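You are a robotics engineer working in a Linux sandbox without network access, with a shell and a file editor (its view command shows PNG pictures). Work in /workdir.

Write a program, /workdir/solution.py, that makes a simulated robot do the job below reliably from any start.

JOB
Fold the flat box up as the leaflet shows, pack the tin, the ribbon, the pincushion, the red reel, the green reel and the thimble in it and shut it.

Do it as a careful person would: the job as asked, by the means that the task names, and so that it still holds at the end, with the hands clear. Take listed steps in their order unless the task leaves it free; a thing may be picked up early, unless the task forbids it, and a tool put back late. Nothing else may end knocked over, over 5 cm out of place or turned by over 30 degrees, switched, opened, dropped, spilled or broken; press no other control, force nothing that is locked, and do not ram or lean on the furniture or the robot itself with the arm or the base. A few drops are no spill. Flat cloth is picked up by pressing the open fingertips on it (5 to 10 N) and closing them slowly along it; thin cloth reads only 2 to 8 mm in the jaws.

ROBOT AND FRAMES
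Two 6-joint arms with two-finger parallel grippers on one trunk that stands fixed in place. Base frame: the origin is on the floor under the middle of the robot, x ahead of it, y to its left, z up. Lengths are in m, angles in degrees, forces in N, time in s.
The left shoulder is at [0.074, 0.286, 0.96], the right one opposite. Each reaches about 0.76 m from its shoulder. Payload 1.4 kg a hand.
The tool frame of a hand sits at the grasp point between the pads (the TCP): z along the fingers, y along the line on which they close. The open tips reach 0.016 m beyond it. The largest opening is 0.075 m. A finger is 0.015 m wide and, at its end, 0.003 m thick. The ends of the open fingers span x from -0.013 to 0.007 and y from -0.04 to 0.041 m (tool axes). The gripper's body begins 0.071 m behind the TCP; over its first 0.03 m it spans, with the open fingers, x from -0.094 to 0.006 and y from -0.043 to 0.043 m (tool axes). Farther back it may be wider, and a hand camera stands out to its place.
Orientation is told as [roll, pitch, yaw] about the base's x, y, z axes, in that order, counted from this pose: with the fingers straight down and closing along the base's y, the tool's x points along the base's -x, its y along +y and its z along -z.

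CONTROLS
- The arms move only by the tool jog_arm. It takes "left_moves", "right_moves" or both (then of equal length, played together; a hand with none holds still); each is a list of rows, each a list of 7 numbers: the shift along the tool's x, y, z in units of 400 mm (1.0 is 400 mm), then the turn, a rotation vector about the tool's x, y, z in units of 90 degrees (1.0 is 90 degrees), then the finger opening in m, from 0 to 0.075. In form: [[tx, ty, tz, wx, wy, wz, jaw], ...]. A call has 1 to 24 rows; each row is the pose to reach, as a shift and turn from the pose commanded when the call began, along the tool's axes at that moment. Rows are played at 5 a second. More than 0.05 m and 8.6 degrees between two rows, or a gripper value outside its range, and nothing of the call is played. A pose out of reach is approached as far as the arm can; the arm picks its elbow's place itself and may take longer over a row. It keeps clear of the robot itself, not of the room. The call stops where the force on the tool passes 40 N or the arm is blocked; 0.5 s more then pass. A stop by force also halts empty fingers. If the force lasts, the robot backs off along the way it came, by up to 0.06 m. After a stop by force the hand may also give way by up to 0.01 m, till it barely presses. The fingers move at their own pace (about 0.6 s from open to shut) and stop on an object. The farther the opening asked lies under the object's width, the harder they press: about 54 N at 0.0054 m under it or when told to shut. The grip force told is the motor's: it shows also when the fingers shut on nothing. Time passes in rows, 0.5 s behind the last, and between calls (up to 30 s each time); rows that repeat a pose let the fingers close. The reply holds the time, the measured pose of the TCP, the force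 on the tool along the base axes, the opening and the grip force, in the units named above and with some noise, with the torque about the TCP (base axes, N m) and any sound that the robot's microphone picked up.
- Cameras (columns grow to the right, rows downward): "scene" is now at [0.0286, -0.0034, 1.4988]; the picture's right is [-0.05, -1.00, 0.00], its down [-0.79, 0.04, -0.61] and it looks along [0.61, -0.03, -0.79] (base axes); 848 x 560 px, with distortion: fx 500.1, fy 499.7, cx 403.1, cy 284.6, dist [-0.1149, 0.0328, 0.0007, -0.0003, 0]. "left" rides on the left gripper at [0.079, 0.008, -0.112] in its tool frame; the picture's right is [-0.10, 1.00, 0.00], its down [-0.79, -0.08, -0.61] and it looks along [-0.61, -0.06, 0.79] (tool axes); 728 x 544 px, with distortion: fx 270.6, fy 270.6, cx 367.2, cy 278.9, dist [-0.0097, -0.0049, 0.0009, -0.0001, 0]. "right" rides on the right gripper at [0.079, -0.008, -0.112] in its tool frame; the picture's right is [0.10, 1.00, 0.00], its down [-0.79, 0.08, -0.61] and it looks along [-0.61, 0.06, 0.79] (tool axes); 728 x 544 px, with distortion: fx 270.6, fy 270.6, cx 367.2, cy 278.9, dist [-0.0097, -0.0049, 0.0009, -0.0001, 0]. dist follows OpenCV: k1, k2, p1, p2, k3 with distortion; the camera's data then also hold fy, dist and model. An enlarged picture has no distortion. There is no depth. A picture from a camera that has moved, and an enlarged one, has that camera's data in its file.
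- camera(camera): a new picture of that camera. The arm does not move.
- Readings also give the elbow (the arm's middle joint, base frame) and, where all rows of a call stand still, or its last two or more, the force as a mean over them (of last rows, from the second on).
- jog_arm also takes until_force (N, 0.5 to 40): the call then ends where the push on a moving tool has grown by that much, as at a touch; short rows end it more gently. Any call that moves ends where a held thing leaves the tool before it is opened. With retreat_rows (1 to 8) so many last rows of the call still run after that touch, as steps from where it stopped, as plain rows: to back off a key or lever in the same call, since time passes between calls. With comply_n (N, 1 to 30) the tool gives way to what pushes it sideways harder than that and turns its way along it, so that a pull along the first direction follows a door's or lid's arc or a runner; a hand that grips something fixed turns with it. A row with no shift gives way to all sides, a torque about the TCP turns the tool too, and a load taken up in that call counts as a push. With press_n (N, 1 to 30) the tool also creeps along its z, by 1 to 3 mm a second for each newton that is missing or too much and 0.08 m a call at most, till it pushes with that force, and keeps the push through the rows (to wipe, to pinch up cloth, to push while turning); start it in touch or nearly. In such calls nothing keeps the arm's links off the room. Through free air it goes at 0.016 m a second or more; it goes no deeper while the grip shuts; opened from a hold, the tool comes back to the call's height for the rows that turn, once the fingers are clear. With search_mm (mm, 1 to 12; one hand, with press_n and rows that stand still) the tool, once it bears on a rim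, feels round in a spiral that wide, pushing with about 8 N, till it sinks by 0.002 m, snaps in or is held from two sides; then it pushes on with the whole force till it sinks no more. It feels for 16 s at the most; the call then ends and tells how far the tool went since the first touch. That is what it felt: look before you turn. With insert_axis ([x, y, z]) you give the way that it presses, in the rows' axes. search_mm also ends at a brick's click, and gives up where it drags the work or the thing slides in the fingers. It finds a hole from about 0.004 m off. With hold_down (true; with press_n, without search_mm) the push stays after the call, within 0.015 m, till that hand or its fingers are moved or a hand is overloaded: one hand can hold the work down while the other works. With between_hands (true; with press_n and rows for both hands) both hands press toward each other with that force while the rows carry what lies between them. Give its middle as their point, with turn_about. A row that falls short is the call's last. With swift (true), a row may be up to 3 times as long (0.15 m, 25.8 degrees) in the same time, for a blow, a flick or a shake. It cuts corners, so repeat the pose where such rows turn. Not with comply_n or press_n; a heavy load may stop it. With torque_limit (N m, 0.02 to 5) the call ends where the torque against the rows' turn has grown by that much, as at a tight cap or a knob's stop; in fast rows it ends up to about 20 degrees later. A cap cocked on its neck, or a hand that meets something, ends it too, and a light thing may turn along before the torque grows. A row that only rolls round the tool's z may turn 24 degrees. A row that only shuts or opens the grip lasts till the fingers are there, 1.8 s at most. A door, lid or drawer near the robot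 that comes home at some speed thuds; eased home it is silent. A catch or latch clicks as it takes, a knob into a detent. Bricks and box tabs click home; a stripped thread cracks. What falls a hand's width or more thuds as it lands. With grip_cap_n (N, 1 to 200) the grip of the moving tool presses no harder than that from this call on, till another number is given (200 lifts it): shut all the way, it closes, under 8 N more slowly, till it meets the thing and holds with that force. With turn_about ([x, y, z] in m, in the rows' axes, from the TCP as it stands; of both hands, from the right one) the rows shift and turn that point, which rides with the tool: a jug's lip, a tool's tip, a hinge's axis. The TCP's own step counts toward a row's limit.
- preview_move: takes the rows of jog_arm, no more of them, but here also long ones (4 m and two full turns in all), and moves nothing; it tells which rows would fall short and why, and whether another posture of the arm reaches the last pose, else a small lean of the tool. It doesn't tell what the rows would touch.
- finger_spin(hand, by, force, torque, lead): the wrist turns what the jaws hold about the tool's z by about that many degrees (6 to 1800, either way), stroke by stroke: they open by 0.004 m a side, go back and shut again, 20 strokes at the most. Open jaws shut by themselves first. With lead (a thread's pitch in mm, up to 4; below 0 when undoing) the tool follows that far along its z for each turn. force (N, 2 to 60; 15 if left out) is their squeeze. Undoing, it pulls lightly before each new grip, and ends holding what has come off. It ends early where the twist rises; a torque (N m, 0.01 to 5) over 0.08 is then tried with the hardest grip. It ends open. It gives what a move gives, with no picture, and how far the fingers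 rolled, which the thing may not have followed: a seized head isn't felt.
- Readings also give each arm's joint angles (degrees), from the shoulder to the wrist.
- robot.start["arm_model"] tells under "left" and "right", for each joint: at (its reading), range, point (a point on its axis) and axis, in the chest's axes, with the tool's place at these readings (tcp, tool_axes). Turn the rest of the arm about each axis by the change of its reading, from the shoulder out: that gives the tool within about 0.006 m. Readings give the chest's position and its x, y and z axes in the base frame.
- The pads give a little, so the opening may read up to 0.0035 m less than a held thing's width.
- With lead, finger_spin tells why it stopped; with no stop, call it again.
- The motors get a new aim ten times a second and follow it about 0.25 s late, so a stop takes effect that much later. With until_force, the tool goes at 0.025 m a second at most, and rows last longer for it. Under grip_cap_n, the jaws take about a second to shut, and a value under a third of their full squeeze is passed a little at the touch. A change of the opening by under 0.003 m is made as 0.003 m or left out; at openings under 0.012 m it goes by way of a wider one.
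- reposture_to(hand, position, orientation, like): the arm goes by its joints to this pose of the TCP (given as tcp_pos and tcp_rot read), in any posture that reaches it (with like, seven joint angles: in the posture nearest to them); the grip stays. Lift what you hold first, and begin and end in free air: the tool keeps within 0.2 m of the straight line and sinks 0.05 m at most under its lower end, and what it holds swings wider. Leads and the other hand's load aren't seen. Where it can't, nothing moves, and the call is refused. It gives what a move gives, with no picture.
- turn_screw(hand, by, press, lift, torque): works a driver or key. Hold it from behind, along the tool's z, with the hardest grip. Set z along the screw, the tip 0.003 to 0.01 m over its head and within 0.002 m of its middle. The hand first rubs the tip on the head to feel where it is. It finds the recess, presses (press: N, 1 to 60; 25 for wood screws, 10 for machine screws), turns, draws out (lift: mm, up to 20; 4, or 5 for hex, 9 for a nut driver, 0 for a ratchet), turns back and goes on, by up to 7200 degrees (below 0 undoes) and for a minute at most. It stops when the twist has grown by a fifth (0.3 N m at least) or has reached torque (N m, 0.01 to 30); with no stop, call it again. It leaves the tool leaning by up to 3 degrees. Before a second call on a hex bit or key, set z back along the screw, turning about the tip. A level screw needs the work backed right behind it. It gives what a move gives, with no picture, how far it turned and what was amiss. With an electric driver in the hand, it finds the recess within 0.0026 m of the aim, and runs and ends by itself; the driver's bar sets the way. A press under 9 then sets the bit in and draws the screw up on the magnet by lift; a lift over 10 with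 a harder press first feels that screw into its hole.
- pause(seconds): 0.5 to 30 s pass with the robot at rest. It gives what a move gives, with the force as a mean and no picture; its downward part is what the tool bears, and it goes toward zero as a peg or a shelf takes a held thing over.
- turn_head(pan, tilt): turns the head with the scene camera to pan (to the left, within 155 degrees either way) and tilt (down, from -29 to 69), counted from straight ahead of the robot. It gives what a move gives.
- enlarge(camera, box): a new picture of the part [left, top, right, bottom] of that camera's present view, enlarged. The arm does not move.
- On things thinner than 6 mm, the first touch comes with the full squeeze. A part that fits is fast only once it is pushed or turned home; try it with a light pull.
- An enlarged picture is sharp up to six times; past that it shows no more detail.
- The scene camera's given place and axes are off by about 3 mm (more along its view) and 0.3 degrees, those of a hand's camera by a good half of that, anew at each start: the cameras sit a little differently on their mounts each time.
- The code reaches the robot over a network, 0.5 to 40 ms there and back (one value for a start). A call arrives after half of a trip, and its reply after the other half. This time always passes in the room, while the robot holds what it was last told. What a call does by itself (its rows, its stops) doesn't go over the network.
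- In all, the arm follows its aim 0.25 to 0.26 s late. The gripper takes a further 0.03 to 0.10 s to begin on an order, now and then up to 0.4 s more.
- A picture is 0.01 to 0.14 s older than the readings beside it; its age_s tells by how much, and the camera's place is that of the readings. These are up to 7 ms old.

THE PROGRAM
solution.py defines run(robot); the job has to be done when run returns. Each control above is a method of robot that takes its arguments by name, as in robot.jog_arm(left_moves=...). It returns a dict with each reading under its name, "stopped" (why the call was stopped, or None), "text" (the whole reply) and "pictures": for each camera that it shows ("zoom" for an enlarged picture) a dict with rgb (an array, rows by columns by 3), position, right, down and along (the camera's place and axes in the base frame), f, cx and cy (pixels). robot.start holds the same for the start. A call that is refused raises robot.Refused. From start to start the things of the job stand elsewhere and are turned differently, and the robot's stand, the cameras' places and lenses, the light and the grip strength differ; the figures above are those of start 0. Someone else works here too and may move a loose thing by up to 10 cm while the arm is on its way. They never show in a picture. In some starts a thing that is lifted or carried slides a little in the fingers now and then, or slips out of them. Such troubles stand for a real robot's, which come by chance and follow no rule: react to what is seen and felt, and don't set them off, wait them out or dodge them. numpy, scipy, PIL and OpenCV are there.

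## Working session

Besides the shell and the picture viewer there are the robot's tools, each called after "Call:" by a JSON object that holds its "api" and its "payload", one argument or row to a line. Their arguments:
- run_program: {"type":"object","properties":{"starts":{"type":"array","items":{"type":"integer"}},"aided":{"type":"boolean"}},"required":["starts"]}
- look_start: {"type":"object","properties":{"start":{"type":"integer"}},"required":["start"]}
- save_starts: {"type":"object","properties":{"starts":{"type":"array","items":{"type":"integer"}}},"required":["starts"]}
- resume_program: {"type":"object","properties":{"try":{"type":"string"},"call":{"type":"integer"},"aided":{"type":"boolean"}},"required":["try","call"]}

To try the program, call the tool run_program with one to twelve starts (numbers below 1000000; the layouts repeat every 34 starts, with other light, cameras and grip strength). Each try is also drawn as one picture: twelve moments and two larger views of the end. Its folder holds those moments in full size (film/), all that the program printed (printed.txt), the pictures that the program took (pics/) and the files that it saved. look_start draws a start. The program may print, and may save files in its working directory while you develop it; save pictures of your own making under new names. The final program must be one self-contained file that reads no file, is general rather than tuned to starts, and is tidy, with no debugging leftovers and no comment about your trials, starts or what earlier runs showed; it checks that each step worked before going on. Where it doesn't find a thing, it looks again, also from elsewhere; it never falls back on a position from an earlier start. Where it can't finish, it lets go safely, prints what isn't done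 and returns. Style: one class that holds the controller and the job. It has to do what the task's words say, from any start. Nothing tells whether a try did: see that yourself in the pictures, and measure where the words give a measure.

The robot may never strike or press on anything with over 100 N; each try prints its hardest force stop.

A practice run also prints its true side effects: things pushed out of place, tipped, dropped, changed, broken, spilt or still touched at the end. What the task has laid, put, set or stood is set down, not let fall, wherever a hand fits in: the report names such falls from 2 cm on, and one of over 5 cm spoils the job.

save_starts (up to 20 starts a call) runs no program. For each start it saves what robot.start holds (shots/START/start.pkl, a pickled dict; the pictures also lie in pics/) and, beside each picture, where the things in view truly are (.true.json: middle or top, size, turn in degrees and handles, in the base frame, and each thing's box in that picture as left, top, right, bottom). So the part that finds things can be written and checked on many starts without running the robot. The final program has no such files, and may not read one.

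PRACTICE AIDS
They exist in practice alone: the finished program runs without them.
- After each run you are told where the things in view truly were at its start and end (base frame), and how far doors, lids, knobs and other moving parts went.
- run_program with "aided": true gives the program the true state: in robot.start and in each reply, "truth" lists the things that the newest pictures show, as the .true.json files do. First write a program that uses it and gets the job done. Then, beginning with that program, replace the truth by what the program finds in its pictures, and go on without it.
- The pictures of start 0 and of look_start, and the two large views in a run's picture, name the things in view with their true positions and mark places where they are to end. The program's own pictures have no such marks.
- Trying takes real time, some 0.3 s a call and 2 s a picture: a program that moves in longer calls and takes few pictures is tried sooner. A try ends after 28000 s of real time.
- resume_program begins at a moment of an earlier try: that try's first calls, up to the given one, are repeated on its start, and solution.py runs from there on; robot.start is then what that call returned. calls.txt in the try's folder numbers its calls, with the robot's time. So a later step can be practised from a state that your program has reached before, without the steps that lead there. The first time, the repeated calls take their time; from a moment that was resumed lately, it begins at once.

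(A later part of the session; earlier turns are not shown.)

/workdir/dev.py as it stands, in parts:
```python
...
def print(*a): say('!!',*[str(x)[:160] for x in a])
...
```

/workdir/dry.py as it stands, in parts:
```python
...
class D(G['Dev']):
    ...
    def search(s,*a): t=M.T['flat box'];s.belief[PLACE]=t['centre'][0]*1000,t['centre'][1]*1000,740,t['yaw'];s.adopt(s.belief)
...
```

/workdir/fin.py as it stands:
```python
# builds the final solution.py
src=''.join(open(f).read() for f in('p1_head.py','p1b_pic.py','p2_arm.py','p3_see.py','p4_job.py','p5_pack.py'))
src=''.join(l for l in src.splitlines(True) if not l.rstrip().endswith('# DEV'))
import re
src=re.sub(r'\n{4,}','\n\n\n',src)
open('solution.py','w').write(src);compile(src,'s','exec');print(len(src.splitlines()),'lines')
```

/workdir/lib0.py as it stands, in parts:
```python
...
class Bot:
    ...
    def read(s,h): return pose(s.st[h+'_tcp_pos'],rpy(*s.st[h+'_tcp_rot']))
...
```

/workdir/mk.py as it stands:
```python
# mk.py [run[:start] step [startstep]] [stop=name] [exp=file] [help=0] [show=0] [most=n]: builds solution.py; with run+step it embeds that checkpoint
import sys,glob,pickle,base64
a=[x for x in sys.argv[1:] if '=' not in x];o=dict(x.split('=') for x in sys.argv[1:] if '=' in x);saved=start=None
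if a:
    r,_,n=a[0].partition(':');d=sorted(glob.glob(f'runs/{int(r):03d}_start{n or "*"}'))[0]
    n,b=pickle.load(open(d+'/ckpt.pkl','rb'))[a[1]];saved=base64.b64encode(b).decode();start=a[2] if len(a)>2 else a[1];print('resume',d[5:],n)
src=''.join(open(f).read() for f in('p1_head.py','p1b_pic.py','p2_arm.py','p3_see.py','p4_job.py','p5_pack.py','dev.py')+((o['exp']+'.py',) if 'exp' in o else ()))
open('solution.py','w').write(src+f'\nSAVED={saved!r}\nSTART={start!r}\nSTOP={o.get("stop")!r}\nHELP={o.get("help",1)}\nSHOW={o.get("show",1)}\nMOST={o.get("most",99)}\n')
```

View /workdir/tmp/m1.png

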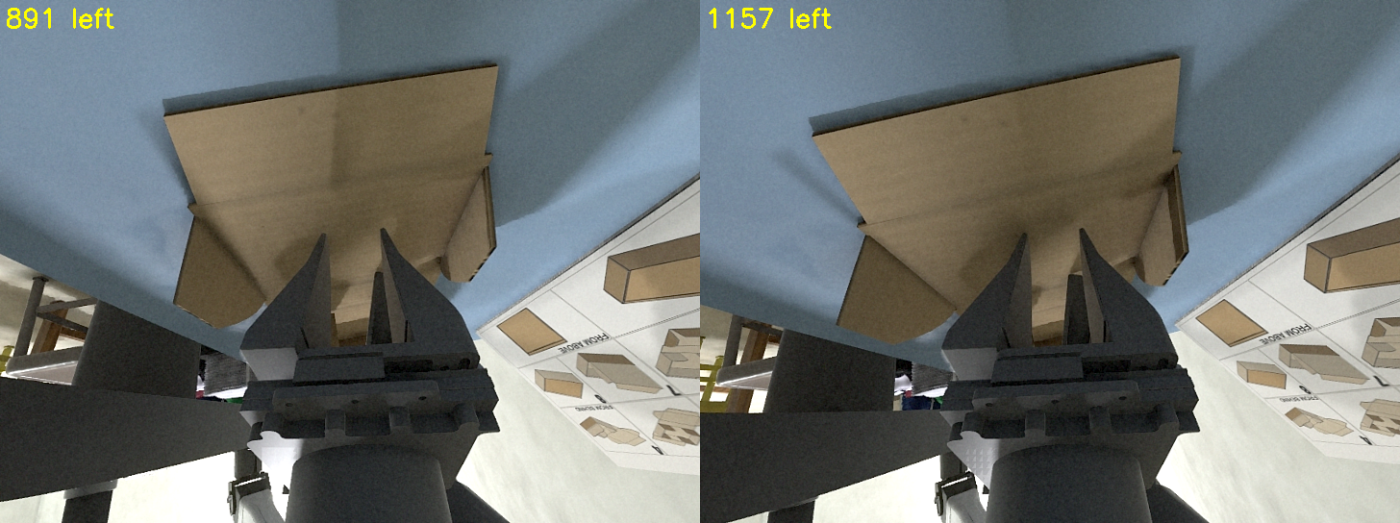

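```bash
cd /workdir && cat > tmp/over.py <<'E'
import sys,glob,pickle,re
for r in sys.argv[1:]:
  for d in sorted(glob.glob(f'runs/{int(r):03d}_start*')):
    T={int(t.split()[0]):t for t in pickle.load(open(d+'/trace.pkl','rb'))};L=open(d+'/dev.txt').read().split('\n');step=''
    for i,l in enumerate(L):
        if l.startswith('#'): step=l.split()[1]
        m=re.match(r'\s+(\d+) over l.*?\) (\w+=.*?)?box',l)
        if m:
            c=int(m[1]);E=[re.search(r'e\((.*?),.*?,(.*?)\)',T[k]) for k in range(c-19,c) if k in T and ' j l' in T[k]]
            nxt=next((x for x in L[i:] if ' S (' in x),'');print(d[5:].replace('_start',':'),step,' '.join(f'{e[1]}/{e[2]}' for e in E[-8:]),m[2] or '','->',' '.join(re.findall(r'\b(?:fs|ns|fw|nw|fla)=\S+',nxt)))
E
python3 tmp/over.py 66 69 | sort -k2,2 -s | cut -c1-130; awk '/^# near/{f=1} /^# ears/{f=0} f' runs/069_start69/dev.txt | cut -c1-200 | grep -v ' g '; grep '!!' runs/069_start69/dev.txt
```

```text
066:14 far -2/-1 -1/1 4/1 -1/0 -1/2 -3/0 -3/0 -2/1 fs=144 fbe=-21  -> fs=86/nan
066:3 far -2/-3 3/1 2/1 1/0 2/3 2/4 0/3 -0/3 fbe=-22 fs=144 ffe=-22  -> fs=86/nan
066:34 far -3/-4 2/3 3/2 -4/-1 1/3 1/4 -0/3 -1/2 fbe=-26 fs=146  -> fs=86/nan
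066:4 far -2/-3 2/1 1/1 1/1 2/3 -1/3 0/2 -1/1 fbe=-28 fs=147  -> fs=87/nan
069:69 far -1/-0 15/7 -9/-5 -2/-2 2/2 -0/2 -1/1 -1/1 fs=145 fbe=-25  -> fs=87/nan
069:72 far -1/-3 1/3 3/3 -2/1 0/4 -1/5 -2/3 -3/3 fbe=-27 fs=146  -> fs=87/nan
069:73 far 2/0 3/1 6/1 0/-1 4/2 3/2 1/1 1/1 fbe=-22 fs=144 ffe=-22  -> fs=86/nan
069:83 far -3/-1 5/2 9/2 0/-1 4/3 3/3 2/2 1/2 fbe=-25 fs=145 ffe=-25  -> fs=86/nan
066:14 flap -1/-3 -1/-1 -8/-3 -1/-1 6/2 5/0 5/0 5/-0 fla=118  -> fla=68/68
066:3 flap -8/-2 -7/-3 -6/-2 -6/-2 4/5 4/3 4/3 4/3 fla=122  -> fla=71/71
066:34 flap 1/-2 -4/-3 -4/-2 1/-0 2/0 3/1 3/0 3/0 fla=120  -> fla=69/69
069:69 flap -6/-1 -3/-2 3/-1 3/-1 4/1 4/-1 4/-1 4/-1 fla=120  -> fla=70/69
069:72 flap -0/-1 -5/-0 -3/-1 -1/-1 6/2 5/0 5/0 5/-0 fla=119  -> fla=69/68
066:14 fw 1/-0 14/4 3/2 -4/-1 -3/-2 -2/-4 -2/-4 -2/-4 fw=169  -> fw=101/nan
066:3 fw -5/-1 13/3 6/2 3/1 1/-1 1/-3 1/-3 1/-3 fw=169  -> fw=100/nan
066:34 fw 2/1 2/1 5/1 -1/-1 -0/-2 0/-3 0/-3 0/-3 fw=166  -> fw=99/nan
066:4 fw 5/-2 15/6 3/5 -4/1 -2/1 -4/-4 -3/-4 -3/-4 fw=172  -> fw=103/nan
069:69 fw -4/-1 13/3 5/2 -2/-1 -1/-3 -0/-4 -0/-4 0/-4 fw=169  -> fw=101/nan
069:72 fw -2/-1 10/4 5/3 -1/2 -2/-0 -3/-5 -3/-5 -2/-5 fw=172  -> fw=103/nan
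069:73 fw 3/-1 21/4 0/3 -5/-1 -4/-3 -2/-2 -2/-3 -1/-3 fw=171  -> fw=102/nan
066:14 near 7/1 -34/-3 25/4 17/5 13/7 14/5 14/4 14/4 nfe=-66 ns=157 nbe=-66  -> ns=94/nan
066:3 near -0/-2 -17/-0 15/2 11/4 8/6 9/6 11/2 11/1 nbe=-65 ns=157 nfe=-65  -> ns=93/nan
066:34 near -1/-1 -14/4 8/3 6/3 3/5 3/5 4/4 4/4 nbe=-37 ns=149 nfe=-37  -> ns=88/nan
066:4 near 0/-1 1/1 -0/-0 0/-1 -2/1 -2/2 -1/1 -1/1 nbe=-28 ns=147  -> ns=87/nan
069:69 near 1/-0 -2/4 1/2 0/2 -2/3 -2/4 -1/3 -1/2 nbe=-36 ns=149 nfe=-36  -> ns=88/nan
069:72 near 1/-2 1/5 5/2 4/1 0/4 1/4 1/3 2/3 nfe=-42 nbe=-42 ns=151  -> ns=89/nan
069:73 near 9/0 14/5 23/7 17/8 14/10 14/9 16/5 16/5 nbe=-66 ns=157 nfe=-66  -> ns=93/nan
069:83 near 9/0 -33/-5 29/6 23/7 19/8 20/4 20/5 20/5 nbe=-71 ns=158 nfe=-71  -> ns=94/nan
066:14 nw -19/-2 -26/-5 -32/-3 -33/-4 93/15 55/10 55/10 55/10 nw=11  -> nw=12/11
066:14 nw 9/1 -20/0 25/4 35/3 26/2 22/2 22/2 23/2 nw=71  -> nw=55/54
066:14 nw 14/1 4/-1 1/-0 -1/-0 -1/-0 -2/-1 7/-1 8/0 nw=168  -> nw=99/100
066:3 nw -8/-3 -24/-1 31/6 46/9 33/7 28/6 28/6 28/6 nw=69  -> nw=53/52
066:3 nw -1/-1 3/-0 0/-1 -1/-1 -2/-0 -2/-1 2/-2 7/-1 nw=168  -> nw=99/99
066:34 nw -0/-2 -0/3 1/1 0/1 1/1 1/-1 1/-1 1/-1 nw=162  -> nw=96/96
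069:69 nw -3/-2 -21/1 15/4 21/4 18/5 16/5 16/5 16/5 nw=164  -> nw=98/98
069:72 nw 8/1 -12/6 45/13 28/7 24/7 22/7 22/7 22/7 nw=66  -> nw=53/53
069:72 nw 12/2 5/1 1/0 -0/0 -1/1 -1/0 6/-0 10/0 nw=167  -> nw=99/99
069:73 nw -12/-2 -28/-2 76/19 51/9 44/7 42/7 42/7 42/7 nw=69  -> nw=53/52
069:73 nw -10/-2 29/6 25/5 37/6 36/6 34/5 35/5 35/5 nw=77  -> nw=60/60
069:73 nw -11/-2 25/6 20/4 17/3 16/3 25/4 28/4 28/4 nw=88  -> nw=69/69
069:73 nw -15/-2 72/19 56/12 55/11 53/10 50/9 50/9 50/9 nw=88 nbe=90  -> nw=69/69
069:73 nw -10/-2 73/17 57/8 56/8 53/8 50/6 51/6 51/6 nw=58 nbe=90  -> nw=48/48
# near 216 t215
 > folding the near side 0 216
   SHORT 231 clock: 226.8 | left_tcp_pos: [0.3444, 0.4907, 0.9394] | left_tcp_rot: [0.7, -23.6, -76.8] | left_contact_force: [2.5, 2.7, 0.7] | left_moment: [0.0, -0.04, 0.02] | left_grip_width: 0.075 
   restate r(-116,-36,10.2) e(-0,-0,-0) w0.0 f(-0,-2,5)
!! folding the near side: the arm was stopped: the move ended early
  241 S (386,230,-0.4) off(-3,3,2 y-0.6) ns=0/nan nbe=0/nan nfe=1/0 c [0, 0, 0]
 > folding the near side 1 241
   266 tipped l(8,23,151.6) e(2,3,0) w2.2 f(8,-2,-2) ns=45 bac=14 fs=92 box(-31,5,67 y1 t47)
   restate r(-119,-39,4.6) e(-0,0,0) w0.0 f(-1,-3,21)
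!! folding the near side: the arm was stopped: right hand would fall short: row 3, 4, 5, 6, 7 (row 3: the arm would meet the robot's body; short by 0.014 m and 2.0
  281 S (378,234,4.2) off(-3,1,2 y-0.2) ns=11/nan nbe=1/nan nfe=1/1 c [0, 0, 0]
 > folding the near side 2 281
   321 over l(-39,28,28.6) e(-0,0,2) w29.4 f(-10,-1,10) nbe=-36 ns=149 nfe=-36 box(-1,1,1 y0 t0)
  334 S (377,233,3.9) off(-2,2,2 y0.1) ns=88/nan nbe=-16/nan nfe=-17/-16 c [0, 0, 0]
!! folding the near side: the arm was stopped: the move ended early
!! folding the near side: the arm was stopped: right hand would fall short: row 3, 4, 5, 6, 7 (row 3: the arm would meet the robot's body; short by 0.014 m and 2.0
```

```bash
cd /workdir && wc -l p*.py dev.py mk.py fin.py dry.py && cat p1_head.py
```

```text
   201 p1_head.py
   144 p1b_pic.py
   290 p2_arm.py
   259 p3_see.py
   498 p4_job.py
   231 p5_pack.py
    96 dev.py
     8 mk.py
     6 fin.py
    98 dry.py
  1831 total
"""Folds a flat mailer box, packs six sewing things in it and shuts it. Lengths are in mm."""
from contextlib import suppress
from types import SimpleNamespace

import cv2
import numpy as np
from scipy.linalg import block_diag
from scipy.spatial import ConvexHull
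from scipy.spatial.transform import Rotation

LEFT, RIGHT, SCENE = 'left', 'right', 'scene'
HANDS = (LEFT, RIGHT)
X, Y, Z = np.eye(3)
ZERO = np.zeros(3)


class Failed(Exception):
    """A step did not have the effect that it should have."""


class Slipped(Failed):
    """What the fingers held has left them."""


def unit(v):
    return np.asarray(v, float) / np.linalg.norm(v)


def sin(degrees):
    return np.sin(np.radians(degrees))


def cos(degrees):
    return np.cos(np.radians(degrees))


def rotation(vector):
    return cv2.Rodrigues(np.asarray(vector, float))[0]


def rotation_vector(matrix):
    return Rotation.from_matrix(matrix).as_rotvec()


def pose(position=ZERO, axes=np.eye(3)):
    result = np.eye(4)
    result[:3, :3], result[:3, 3] = axes, position
    return result


def shift(x=0, y=0, z=0):
    return pose((x, y, z))


def turn(axis, degrees, point=ZERO):
    """The turn about the line through point."""
    axes = rotation(unit(axis) * np.radians(degrees))
    return pose(point - axes @ point, axes)


def apply(frame, points):
    return np.asarray(points, float) @ frame[:3, :3].T + frame[:3, 3]


def inverse(frame):
    return pose(-frame[:3, 3] @ frame[:3, :3], frame[:3, :3].T)


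def blend(a, b, share):
    return pose(a[:3, 3] + share * (b[:3, 3] - a[:3, 3]),
                a[:3, :3] @ rotation(share * rotation_vector(a[:3, :3].T @ b[:3, :3])))


def stages(a, b, length, degrees):
    """How many steps of that length and turn lead from one pose to the other."""
    angle = np.degrees(np.linalg.norm(rotation_vector(a[:3, :3].T @ b[:3, :3])))
    return max(1, int(np.ceil(max(np.linalg.norm(b[:3, 3] - a[:3, 3]) / length, angle / degrees))))


def tool(tip, along, camera):
    """The pose with the fingertips at tip, the fingers pointing along and the camera on the given side."""
    z = unit(along)
    x = unit(camera - z * (z @ camera))
    return pose(tip, np.c_[x, np.cross(z, x), z])


def leaning(toward, degrees):
    """Straight down, tipped so that the fingers point that many degrees toward a level direction."""
    return unit(toward) * sin(degrees) - Z * cos(degrees)


def level(heading):
    return X * cos(heading) + Y * sin(heading)


def slanted(tip, heading, lean, roll=0):
    """The pose whose fingers point toward a heading by lean, with the camera behind them and then rolled."""
    return tool(tip, leaning(level(heading), lean), -level(heading)) @ turn(Z, roll)


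def key(target, jaw=None, force=ZERO, moment=ZERO, rows=1):
    """A point of a path: fingertip pose, opening, and the force and moment that the hand exerts there."""
    return target, jaw, np.r_[force, moment].astype(float), rows


def bulge(axes, direction, height=0):
    """How far the shut fingers stand out from the middle of their tips in a direction, up to a height above it."""
    corners = np.array([(x, y, 0) for x in (7.5, -7.5) for y in (2.5, -2.5)]) @ axes.T
    edges = np.array([(x, y, -1) for x in (0, -0.95) for y in (0.29, -0.29)]) @ axes.T
    lengths = np.clip((height - corners[:, 2]) / np.maximum(edges[:, 2], 0.1), 0, 70) if height else np.zeros(4)
    return max((corners @ direction).max(), ((corners + edges * lengths[:, None]) @ direction).max())


def ramp(x, *pairs):
    """The value at x of the broken line through x0, y0, x1, y1 and so on."""
    return np.interp(x, pairs[::2], pairs[1::2])


def swung(out, angle):
    """The direction along a panel that stands at the angle, and the direction in which it folds on."""
    return out * cos(angle) + Z * sin(angle), Z * cos(angle) - out * sin(angle)


# The arms.
MOVING = [0, 1, 3, 4, 5, 6]                                # the joints of a reading that exist
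STIFFNESS = np.array([80e3, 80e3, 80e3, 10e3, 10e3, 10e3])   # N mm per radian
FRICTION = np.radians([0.22, 1.35, 1.0, 0.8, 0.75, 0.85])    # how far a joint trails its command
MOST_STRAIN = np.radians(16.5)                             # a joint that trails more counts as blocked
TIP = shift(-3, 0, 12.5)                                   # between the fingertips, in the tool frame
DOWN = np.diag([-1.0, 1, -1])                              # the tool's axes at roll, pitch and yaw 0
OPEN = 75
TRUNK = 160, 850                                           # x of the front and z of the top of the block under the arms
PARK = {LEFT: tool((300, 520, 900), leaning((1, 1, 0), 15), -X - Y),
        RIGHT: tool((300, -400, 900), leaning((1, 0, 0), 15), -X)}
WATCH = {LEFT: slanted((-35, 255, 190), -75, 27), RIGHT: slanted((0, -200, 170), 90, 27)}   # from the box's middle
GAUGE = {LEFT: [slanted((400, 430, 900), -90, 10), slanted((400, 170, 920), 0, 0),        # for finding the arms' offsets
                slanted((440, 110, 860), 90, 0), slanted((400, 370, 860), -90, 47, -90)],
         RIGHT: [slanted((400, -50, 920), 90, 15), slanted((370, 40, 900), 0, 15),
                 slanted((420, 120, 860), 92, 45, 50), slanted((370, 120, 860), 88, 40, -70)]}
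LOOKOUTS = [slanted((330, -170, 940), 10, 10), slanted((480, -120, 940), 20, 30), slanted((400, 60, 980), 60, 20)]
# Ways to take a thing: the fingers' lean, and how far they stay short of its middle.
SLANTS = [(22, 0), (30, 0), (40, 0), (50, 0), (55, 0), (58, 0), (55, 7), (58, 7), (55, 14), (1, 0)]
LIFTS = [(-8, 4.5), (12, 3), (-22, 6), (22, 4.5), (2, 7.5)]   # places along an edge, and leans, for taking it up

# The blank: where its creases lie, and how wide the panels are.
SIDE, WALL, EAR, CARD = 86.5, 53.5, 63.3, 3
FRONT, BACK, LID, FLAP, WING = -66.5, 66.5, 119.6, 243.1, 82


def mirrored(half):
    return half + [(-x, y) for x, y in half[::-1]]


def blank():
    """Each panel: its parent, a point of its crease, the way outward from that, and its outline when flat."""
    panels = {
        'base': (None, ZERO, X, mirrored([(SIDE, FRONT), (SIDE, BACK)])),
        'front': ('base', FRONT * Y, -Y, mirrored([(SIDE, FRONT), (88, -71.5), (88, -119.5)])),
        'top': ('front', -119.5 * Y, -Y, mirrored([(84, -119.5), (84, -126.3)])),
        'inner': ('top', -126.3 * Y, -Y, mirrored([(83.5, -126.3), (81.2, -177), (66, -177), (62.8, -180),
                                                   (32.8, -180), (28.5, -177)])),
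        'back': ('base', BACK * Y, Y, mirrored([(87, BACK), (87, LID)])),
        'lid': ('back', LID * Y, Y, mirrored([(83, LID), (83, FLAP)])),
        'flap': ('lid', FLAP * Y, Y, mirrored([(77.3, FLAP), (65.5, 287.7)]))}
    for sign, name in ((1, 'far'), (-1, 'near')):
        def outline(points, along=1):
            return [(sign * x, along * y) for x, y in points]
        panels[name + ' side'] = ('base', sign * SIDE * X, sign * X,
                                  outline([(SIDE, -63.5), (140, -63.5), (140, 63.5), (SIDE, 63.5)]))
        panels[name + ' wing'] = ('lid', sign * WING * X, sign * X, outline([
            (WING, 126.3), (92, 128.3), (100, 133.5), (109, 143.5), (118.5, 158), (127.6, 176), (127.6, 218.7), (WING, 237.5)]))
        for along, end in ((1, ' back ear'), (-1, ' front ear')):
            panels[name + end] = (name + ' side', along * EAR * Y, along * Y,
                                  outline([(90, EAR), (138.2, EAR), (138.2, 103), (128, 123), (90, 123)], along))
    return panels


PANELS = blank()


def folded(angles):
    """How each panel is moved from where it lies flat, with the creases at these angles."""
    frames = {}
    for name, (parent, point, out, _) in PANELS.items():
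        fold = turn(np.cross(out, Z), angles.get(name, 0), point + Z * CARD / 2)
        frames[name] = frames[parent] @ fold if parent else fold
    return frames


def one_finger(tip, out, lean, jaw, force, tilt=0, rows=1, camera=Y):
    """The key at which the outer of the open fingers exerts a force with its tip. The fingers point inward
    by lean and away from the camera's side by tilt."""
    hand = turn(np.cross(Z, out), lean) @ turn(np.cross(camera, Z), -tilt) @ tool(ZERO, -Z, camera)
    middle = tip - hand[:3, 1] * np.sign(hand[:3, 1] @ out) * jaw / 2
    return key(shift(*middle) @ hand, jaw, force, np.cross(tip - middle, force), rows)


def nudge(y, z, lean, force=ZERO, rows=1, x=0):
    """The key at which shut fingers that point toward the front by lean push on the card."""
    return key(shift(x, y, z) @ turn(X, -lean) @ tool(ZERO, -Z, -X), 0, force, rows=rows)
```

```bash
cd /workdir && cat p2_arm.py
```

```text
class BoxPacker:
    """Controller, vision and job. Paths are given in the frame self.box: its origin is on the table
    under the middle of the box's base, x runs along the front wall and y toward the lid."""

    def __init__(self, robot):
        self.robot = robot
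        self.state = dict(robot.start)
        self.spread = np.diag(DOUBT ** 2)
        self.adopt(GUESS.copy())
        self.chain, self.tints, self.sounds = {}, {}, []
        self.places, self.packed, self.crossed, self.held, self.latched = {}, {}, set(), None, False
        self.goal, self.sent, self.jaw = {}, {}, {}
        self.load, self.bias, self.lead, self.strain = {}, {}, {}, {}
        chest = pose(np.multiply(self.state['chest position'], 1000), np.transpose(self.state['chest axes']))
        for hand in HANDS:
            model = robot.start['arm_model'][hand]
            axes = np.array(model['axis'])[MOVING] @ chest[:3, :3].T
            end = Rotation.from_matrix(np.transpose(model['tool_axes'])).as_matrix()
            self.chain[hand] = dict(
                zero=np.radians(model['at'])[MOVING], limits=np.radians(model['range'])[MOVING].T,
                points=apply(chest, np.array(model['point'])[MOVING] * 1000),
                axes=axes / np.linalg.norm(axes, axis=1)[:, None],
                tip=chest @ pose(np.multiply(model['tcp'], 1000), end) @ TIP)
            self.jaw[hand] = self.width(hand)
            self.trust(hand)

    # ---------------------------------------------------------------- readings and kinematics

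    def call(self, name, **arguments):
        try:
            reply = getattr(self.robot, name)(**arguments)
        except self.robot.Refused as refusal:
            return {'stopped': f'{name} was refused: {refusal}', 'text': ''}
        self.state.update(reply)
        self.sounds.append(str(reply.get('heard')))
        return reply

    def width(self, hand):
        return self.state[hand + '_grip_width'] * 1000

    def forward(self, hand, joints):
        """The fingertip pose and its Jacobian at these joint angles."""
        chain, frame, points, axes = self.chain[hand], np.eye(4), [], []
        for point, axis, angle in zip(chain['points'], chain['axes'], joints - chain['zero']):
            points.append(apply(frame, point))
            axes.append(frame[:3, :3] @ axis)
            step = rotation(axis * angle)
            frame = frame @ pose(point - step @ point, step)
        frame = frame @ chain['tip']
        return frame, np.vstack([np.cross(axes, frame[:3, 3] - points).T, np.transpose(axes)])

    def actual(self, hand, joints):
        """As forward, for joint readings and with what is known of the arm's errors."""
        frame, jacobian = self.forward(hand, joints + self.offset[hand])
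        return self.stand[hand] @ frame, jacobian

    def solve(self, hand, target, joints, firm=200):
        """The readings nearest to joints that put the fingertips at target (base frame), within
        the joints' ranges, and the miss that remains; firm is the mm that a radian counts for."""
        low, high = self.chain[hand]['limits'] + np.radians([[2, 2, 10, 1, 5, 2], [-2, -2, -5, -1, -5, -2]])
        weights = np.array([1, 1, 1, firm, firm, firm])
        joints = np.clip(joints, low, high)
        for _ in range(40):
            frame, jacobian = self.actual(hand, joints)
            miss = weights * np.r_[target[:3, 3] - frame[:3, 3], rotation_vector(target[:3, :3] @ frame[:3, :3].T)]
            jacobian = jacobian * weights[:, None]
            for _ in range(2):
                step = np.linalg.solve(jacobian.T @ jacobian + 10 * np.eye(6), jacobian.T @ miss)
                jacobian[:, ((joints <= low) & (step < 0)) | ((joints >= high) & (step > 0))] = 0
            if np.abs(step).max() < 2e-5:
                break
            joints = np.clip(joints + step * min(1, 0.4 / np.abs(step).max()), low, high)
        return joints, np.abs(miss).max()

    def posture(self, hand, target, firm=200):
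        """As solve, from a plain elbow-up posture whose roll suits the target."""
        chain = self.chain[hand]
        away = target[:3, 3] - 200 * target[:3, 2] - chain['points'][0]
        heading = np.arctan2(away[1], away[0])
        joints = np.r_[heading * np.sign(chain['axes'][0][2]), np.radians([35, 85, 50, 90, 0])]
        camera = self.forward(hand, joints)[0][:3, :3].T @ target[:3, 0]
        joints[5] = -np.arctan2(camera[1], camera[0]) * np.sign(-chain['axes'][5] @ chain['tip'][:3, 2])
        return self.solve(hand, target, joints, firm=firm)

    def reaches(self, hand, *targets):
        return all(self.posture(hand, self.box @ target)[1] < 0.5 for target in targets)

    def joints(self, hand):
        """The joint readings, sharpened by the finer reading of the tool's pose."""
        axes = Rotation.from_euler('xyz', self.state[hand + '_tcp_rot'], degrees=True).as_matrix() @ DOWN
        read = pose(np.multiply(self.state[hand + '_tcp_pos'], 1000), axes) @ TIP
        joints = np.radians(self.state[hand + '_joint angles'])[MOVING]
        frame, jacobian = self.forward(hand, joints)
        miss = np.r_[read[:3, 3] - frame[:3, 3], rotation_vector(axes @ frame[:3, :3].T)]
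        weights = np.array([1, 1, 1, 200, 200, 200])
        jacobian = jacobian * weights[:, None]
        return joints + np.linalg.solve(jacobian.T @ jacobian + 1e3 * np.eye(6), jacobian.T @ (miss * weights))

    def where(self, hand):
        """The measured fingertip pose."""
        return inverse(self.box) @ self.actual(hand, self.joints(hand))[0]

    def aim(self, hand):
        """The fingertip pose last asked for."""
        return inverse(self.box) @ self.actual(hand, self.goal[hand])[0]

    def compliance(self, hand, direction):
        """How far the fingertips give for each newton along a direction."""
        levers = self.forward(hand, self.goal[hand])[1][:3].T @ self.box[:3, :3] @ direction
        return levers @ (levers / STIFFNESS)

    # ---------------------------------------------------------------- motion

    def restate(self, hand):
        """States the last command anew as an absolute pose, as rows only count from the one before."""
        angles = Rotation.from_matrix(self.sent[hand][:3, :3] @ DOWN).as_euler('xyz', degrees=True)
        self.call('reposture_to', hand=hand, position=(self.sent[hand][:3, 3] / 1000).tolist(),
                  orientation=angles.tolist(), like=self.state[hand + '_joint angles'])

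    def relax(self, hand):
        """Makes the command equal to where the arm stands."""
        self.goal[hand] = np.radians(self.state[hand + '_joint angles'])[MOVING]
        self.sent[hand] = self.forward(hand, self.goal[hand])[0] @ inverse(TIP)
        for store in (self.load, self.bias, self.lead, self.strain):
            store[hand] = np.zeros(6)
        self.restate(hand)

    def commands(self, hand, joints, load):
        """The tool pose to send so that the soft joints come to rest at joints while exerting load."""
        strain = self.forward(hand, joints)[1].T @ load / STIFFNESS + self.bias[hand]
        strain *= min(1, MOST_STRAIN / max(np.abs(strain).max(), 1e-9))
        change = 10 * (joints - self.goal[hand]) + strain - self.strain[hand]
        self.lead[hand] = np.clip(self.lead[hand] + np.clip(change, -0.025, 0.025), -FRICTION, FRICTION)
        self.goal[hand], self.strain[hand], self.load[hand] = joints, strain, load
        low, high = self.chain[hand]['limits'] + np.radians([[0.5, 0.5, 4, 0.3, 1, 0.5], [-0.5, -0.5, -1, -0.3, -1, -0.5]])
        return self.forward(hand, np.clip(joints + strain + self.lead[hand], low, high))[0] @ inverse(TIP)

    def play(self, plans, **options):
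        """Plays, for one hand or both, rows of (joints, opening, load in the base frame)."""
        rows = {hand: [] for hand in plans}
        last = {hand: self.sent[hand] for hand in plans}
        for i in range(max(map(len, plans.values()))):
            now = {hand: plan[min(i, len(plan) - 1)] for hand, plan in plans.items()}
            targets = {hand: self.commands(hand, joints, load) for hand, (joints, _, load) in now.items()}
            count = max(stages(last[hand], targets[hand], 48, 8.3) for hand in plans)
            for hand in plans:
                self.jaw[hand] = float(np.clip(now[hand][1], 0, OPEN))
                rows[hand] += [(blend(last[hand], targets[hand], (k + 1) / count), self.jaw[hand]) for k in range(count)]
            last = targets
        for first in range(0, len(rows[hand]), 24):
            moves = {}
            for hand in plans:
                part = rows[hand][first:first + 24]
                steps = [inverse(self.sent[hand]) @ target for target, _ in part]
                moves[hand + '_moves'] = [
                    np.r_[step[:3, 3] / 400, rotation_vector(step[:3, :3]) / (np.pi / 2), jaw / 1000].tolist()
                    for step, (_, jaw) in zip(steps, part)]
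                self.sent[hand] = part[-1][0]
            preview, due = self.call('preview_move', **moves)['text'], self.state['clock'] + 0.2 * len(part)
            stopped = preview if 'fall short' in preview else self.call('jog_arm', **moves, **options)['stopped']
            if not stopped and self.state['clock'] < due:
                stopped = 'the move ended early'
            if stopped:
                for hand in plans:
                    self.relax(hand)
                raise (Slipped if 'left the tool' in stopped else Failed)(f'the arm was stopped: {stopped}')

    def plan(self, hand, keys, pace=16, slack=8):
        """Rows along straight lines through the keys, which may be missed by slack."""
        joints, jaw, load = self.goal[hand], self.jaw[hand], self.load[hand]
        start, rows = self.box @ self.aim(hand), []
        for target, next_jaw, next_load, least in keys:
            target = self.box @ target
            next_jaw = jaw if next_jaw is None else next_jaw
            next_load = (next_load.reshape(2, 3) @ self.box[:3, :3].T).ravel()
            count = max(least, stages(start, target, pace, pace / 4))
            for share in np.linspace(0, 1, count + 1)[1:]:
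                joints, miss = self.solve(hand, blend(start, target, share), joints)
                if miss > slack:
                    raise Failed(f'the {hand} hand cannot reach {target[:3, 3].round()}')
                rows.append((joints, jaw + share * (next_jaw - jaw), load + share * (next_load - load)))
            start, jaw, load = target, next_jaw, next_load
        return rows

    def move(self, hand, *keys, pace=16, rest=1, slack=8):
        rows = self.plan(hand, keys, pace, slack)
        self.play({hand: rows + rows[-1:] * rest})

    def together(self, left, right, rest=2):
        """Moves both hands through their keys, which lie so close that each takes the rows it asks for."""
        plans = {hand: self.plan(hand, keys, 48) for hand, keys in zip(HANDS, (left, right))}
        self.play({hand: rows + rows[-1:] * rest for hand, rows in plans.items()})

    def correct(self, hand, gain=0.8):
        """Adds what the arm lags behind its aim to the commands that follow."""
        most = np.radians([3, 4, 4, 12, 12, 8])
        self.bias[hand] = np.clip(self.bias[hand] + gain * (self.goal[hand] - self.joints(hand)), -most, most)

    def settle(self, hand, tolerance=1.5):
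        """Brings the fingertips, in free air, to their aim."""
        for gain in (0.9, 0.6, 0.6):
            if np.linalg.norm((self.where(hand) - self.aim(hand))[:3, 3]) < tolerance:
                return
            self.correct(hand, gain)
            self.play({hand: [(self.goal[hand], self.jaw[hand], self.load[hand])] * 3})

    def track(self, hand, keys, stride):
        """Moves through the keys against a load that is only roughly known."""
        for first in range(0, len(keys), stride):
            self.move(hand, *keys[first:first + stride])
            self.correct(hand)

    def grip(self, hand, jaw, cap=200):
        """Sets the opening with the hand at rest and tells the width that results."""
        self.play({hand: [(self.goal[hand], jaw, self.load[hand])] * 3}, grip_cap_n=cap)
        return self.width(hand)

    def unload(self, hand):
        """Eases off all force."""
        bias, load = self.bias[hand], self.load[hand]
        if bias.any() or load.any():
            jacobian = self.forward(hand, self.goal[hand])[1]
            self.load[hand] = load + np.linalg.lstsq(jacobian.T, bias * STIFFNESS, rcond=1e-5)[0]
            self.bias[hand] = np.zeros(6)
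            self.move(hand, key(self.aim(hand), rows=3), rest=0)

    def over(self, target, z):
        """The pose that much higher, and clear of the trunk."""
        return inverse(self.box) @ off_trunk(self.box @ shift(z=z) @ target)

    def rise(self, hand, z):
        self.move(hand, *[key(self.over(self.aim(hand), z * share)) for share in (0.3, 0.65, 1)], slack=25)

    def descend(self, hand, target, jaw, height=110):
        """Travels to above the target, takes a glance at the box and comes down."""
        above = [self.over(target, z) for z in np.linspace(max(0, height - 25 - target[2, 3]), 0, 4)]
        self.travel(hand, above[0], jaw, height, 25)
        self.glance(hand)
        if self.posture(hand, self.box @ target)[1] > 8:
            raise Failed(f'the {hand} hand cannot reach the box')
        self.move(hand, *map(key, above[1:-1]), key(target), pace=26, rest=2, slack=30)

    def travel(self, hand, target, jaw=None, height=110, slack=8):
        """Goes up to the height, over, and down to the target, which may be missed by slack."""
        self.unload(hand)
        start, target = self.box @ self.aim(hand), self.box @ target
        final, miss = self.posture(hand, target)
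        if miss > slack:
            raise Failed(f'the {hand} hand cannot reach {target[:3, 3].round()}')
        ceiling = max(self.box[2, 3] + height, min(start[2, 3], target[2, 3]))
        columns = []
        for frame, joints in ((start, self.goal[hand]), (target, final)):
            rise = max(0, ceiling - frame[2, 3])
            columns.append([joints])
            for z in np.linspace(0, rise, int(np.ceil(rise / 25)) + 1)[1:]:
                columns[-1].append(self.solve(hand, off_trunk(shift(z=z) @ frame), columns[-1][-1], firm=30)[0])
        first, last = columns[0][-1], columns[1][-1]
        ends = [self.actual(hand, joints)[0] for joints in (first, last)]
        count = max(stages(*ends, 36, 360), int(np.degrees(np.abs(last - first).max()) / 6) + 1)
        over = []
        for share in np.linspace(0, 1, count + 1)[1:-1]:
            joints = first + share * (last - first)
            frame = self.actual(hand, joints)[0]
            frame[2, 3] = ends[0][2, 3] + share * (ends[1][2, 3] - ends[0][2, 3])
            over.append(self.solve(hand, off_trunk(frame), joints, firm=30)[0])
        jaw = self.jaw[hand] if jaw is None else jaw
        rows = [(joints, self.jaw[hand], np.zeros(6)) for joints in columns[0]]
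        rows += [(joints, jaw, np.zeros(6)) for joints in over + columns[1][:0:-1]]
        if len(columns[1]) > 1:
            self.play({hand: rows + rows[-1:]})
            self.verify(hand)
            rows = []
        self.play({hand: rows + [(final, jaw, np.zeros(6))] * 3})

    def verify(self, hand):
        """Makes sure that a hand in free air is about where it was sent."""
        for _ in range(2):
            if np.linalg.norm((self.where(hand) - self.aim(hand))[:3, 3]) < 16:
                return
            self.restate(hand)
        raise Failed(f'the {hand} hand fell short')

    def park(self, hand, height=110):
        self.travel(hand, inverse(self.box) @ PARK[hand], None, height, 60)

    def look_from(self, hand, viewpoint):
        """Takes the open hand to about this pose of the base frame."""
        self.travel(hand, inverse(self.box) @ viewpoint, OPEN, slack=60)
```

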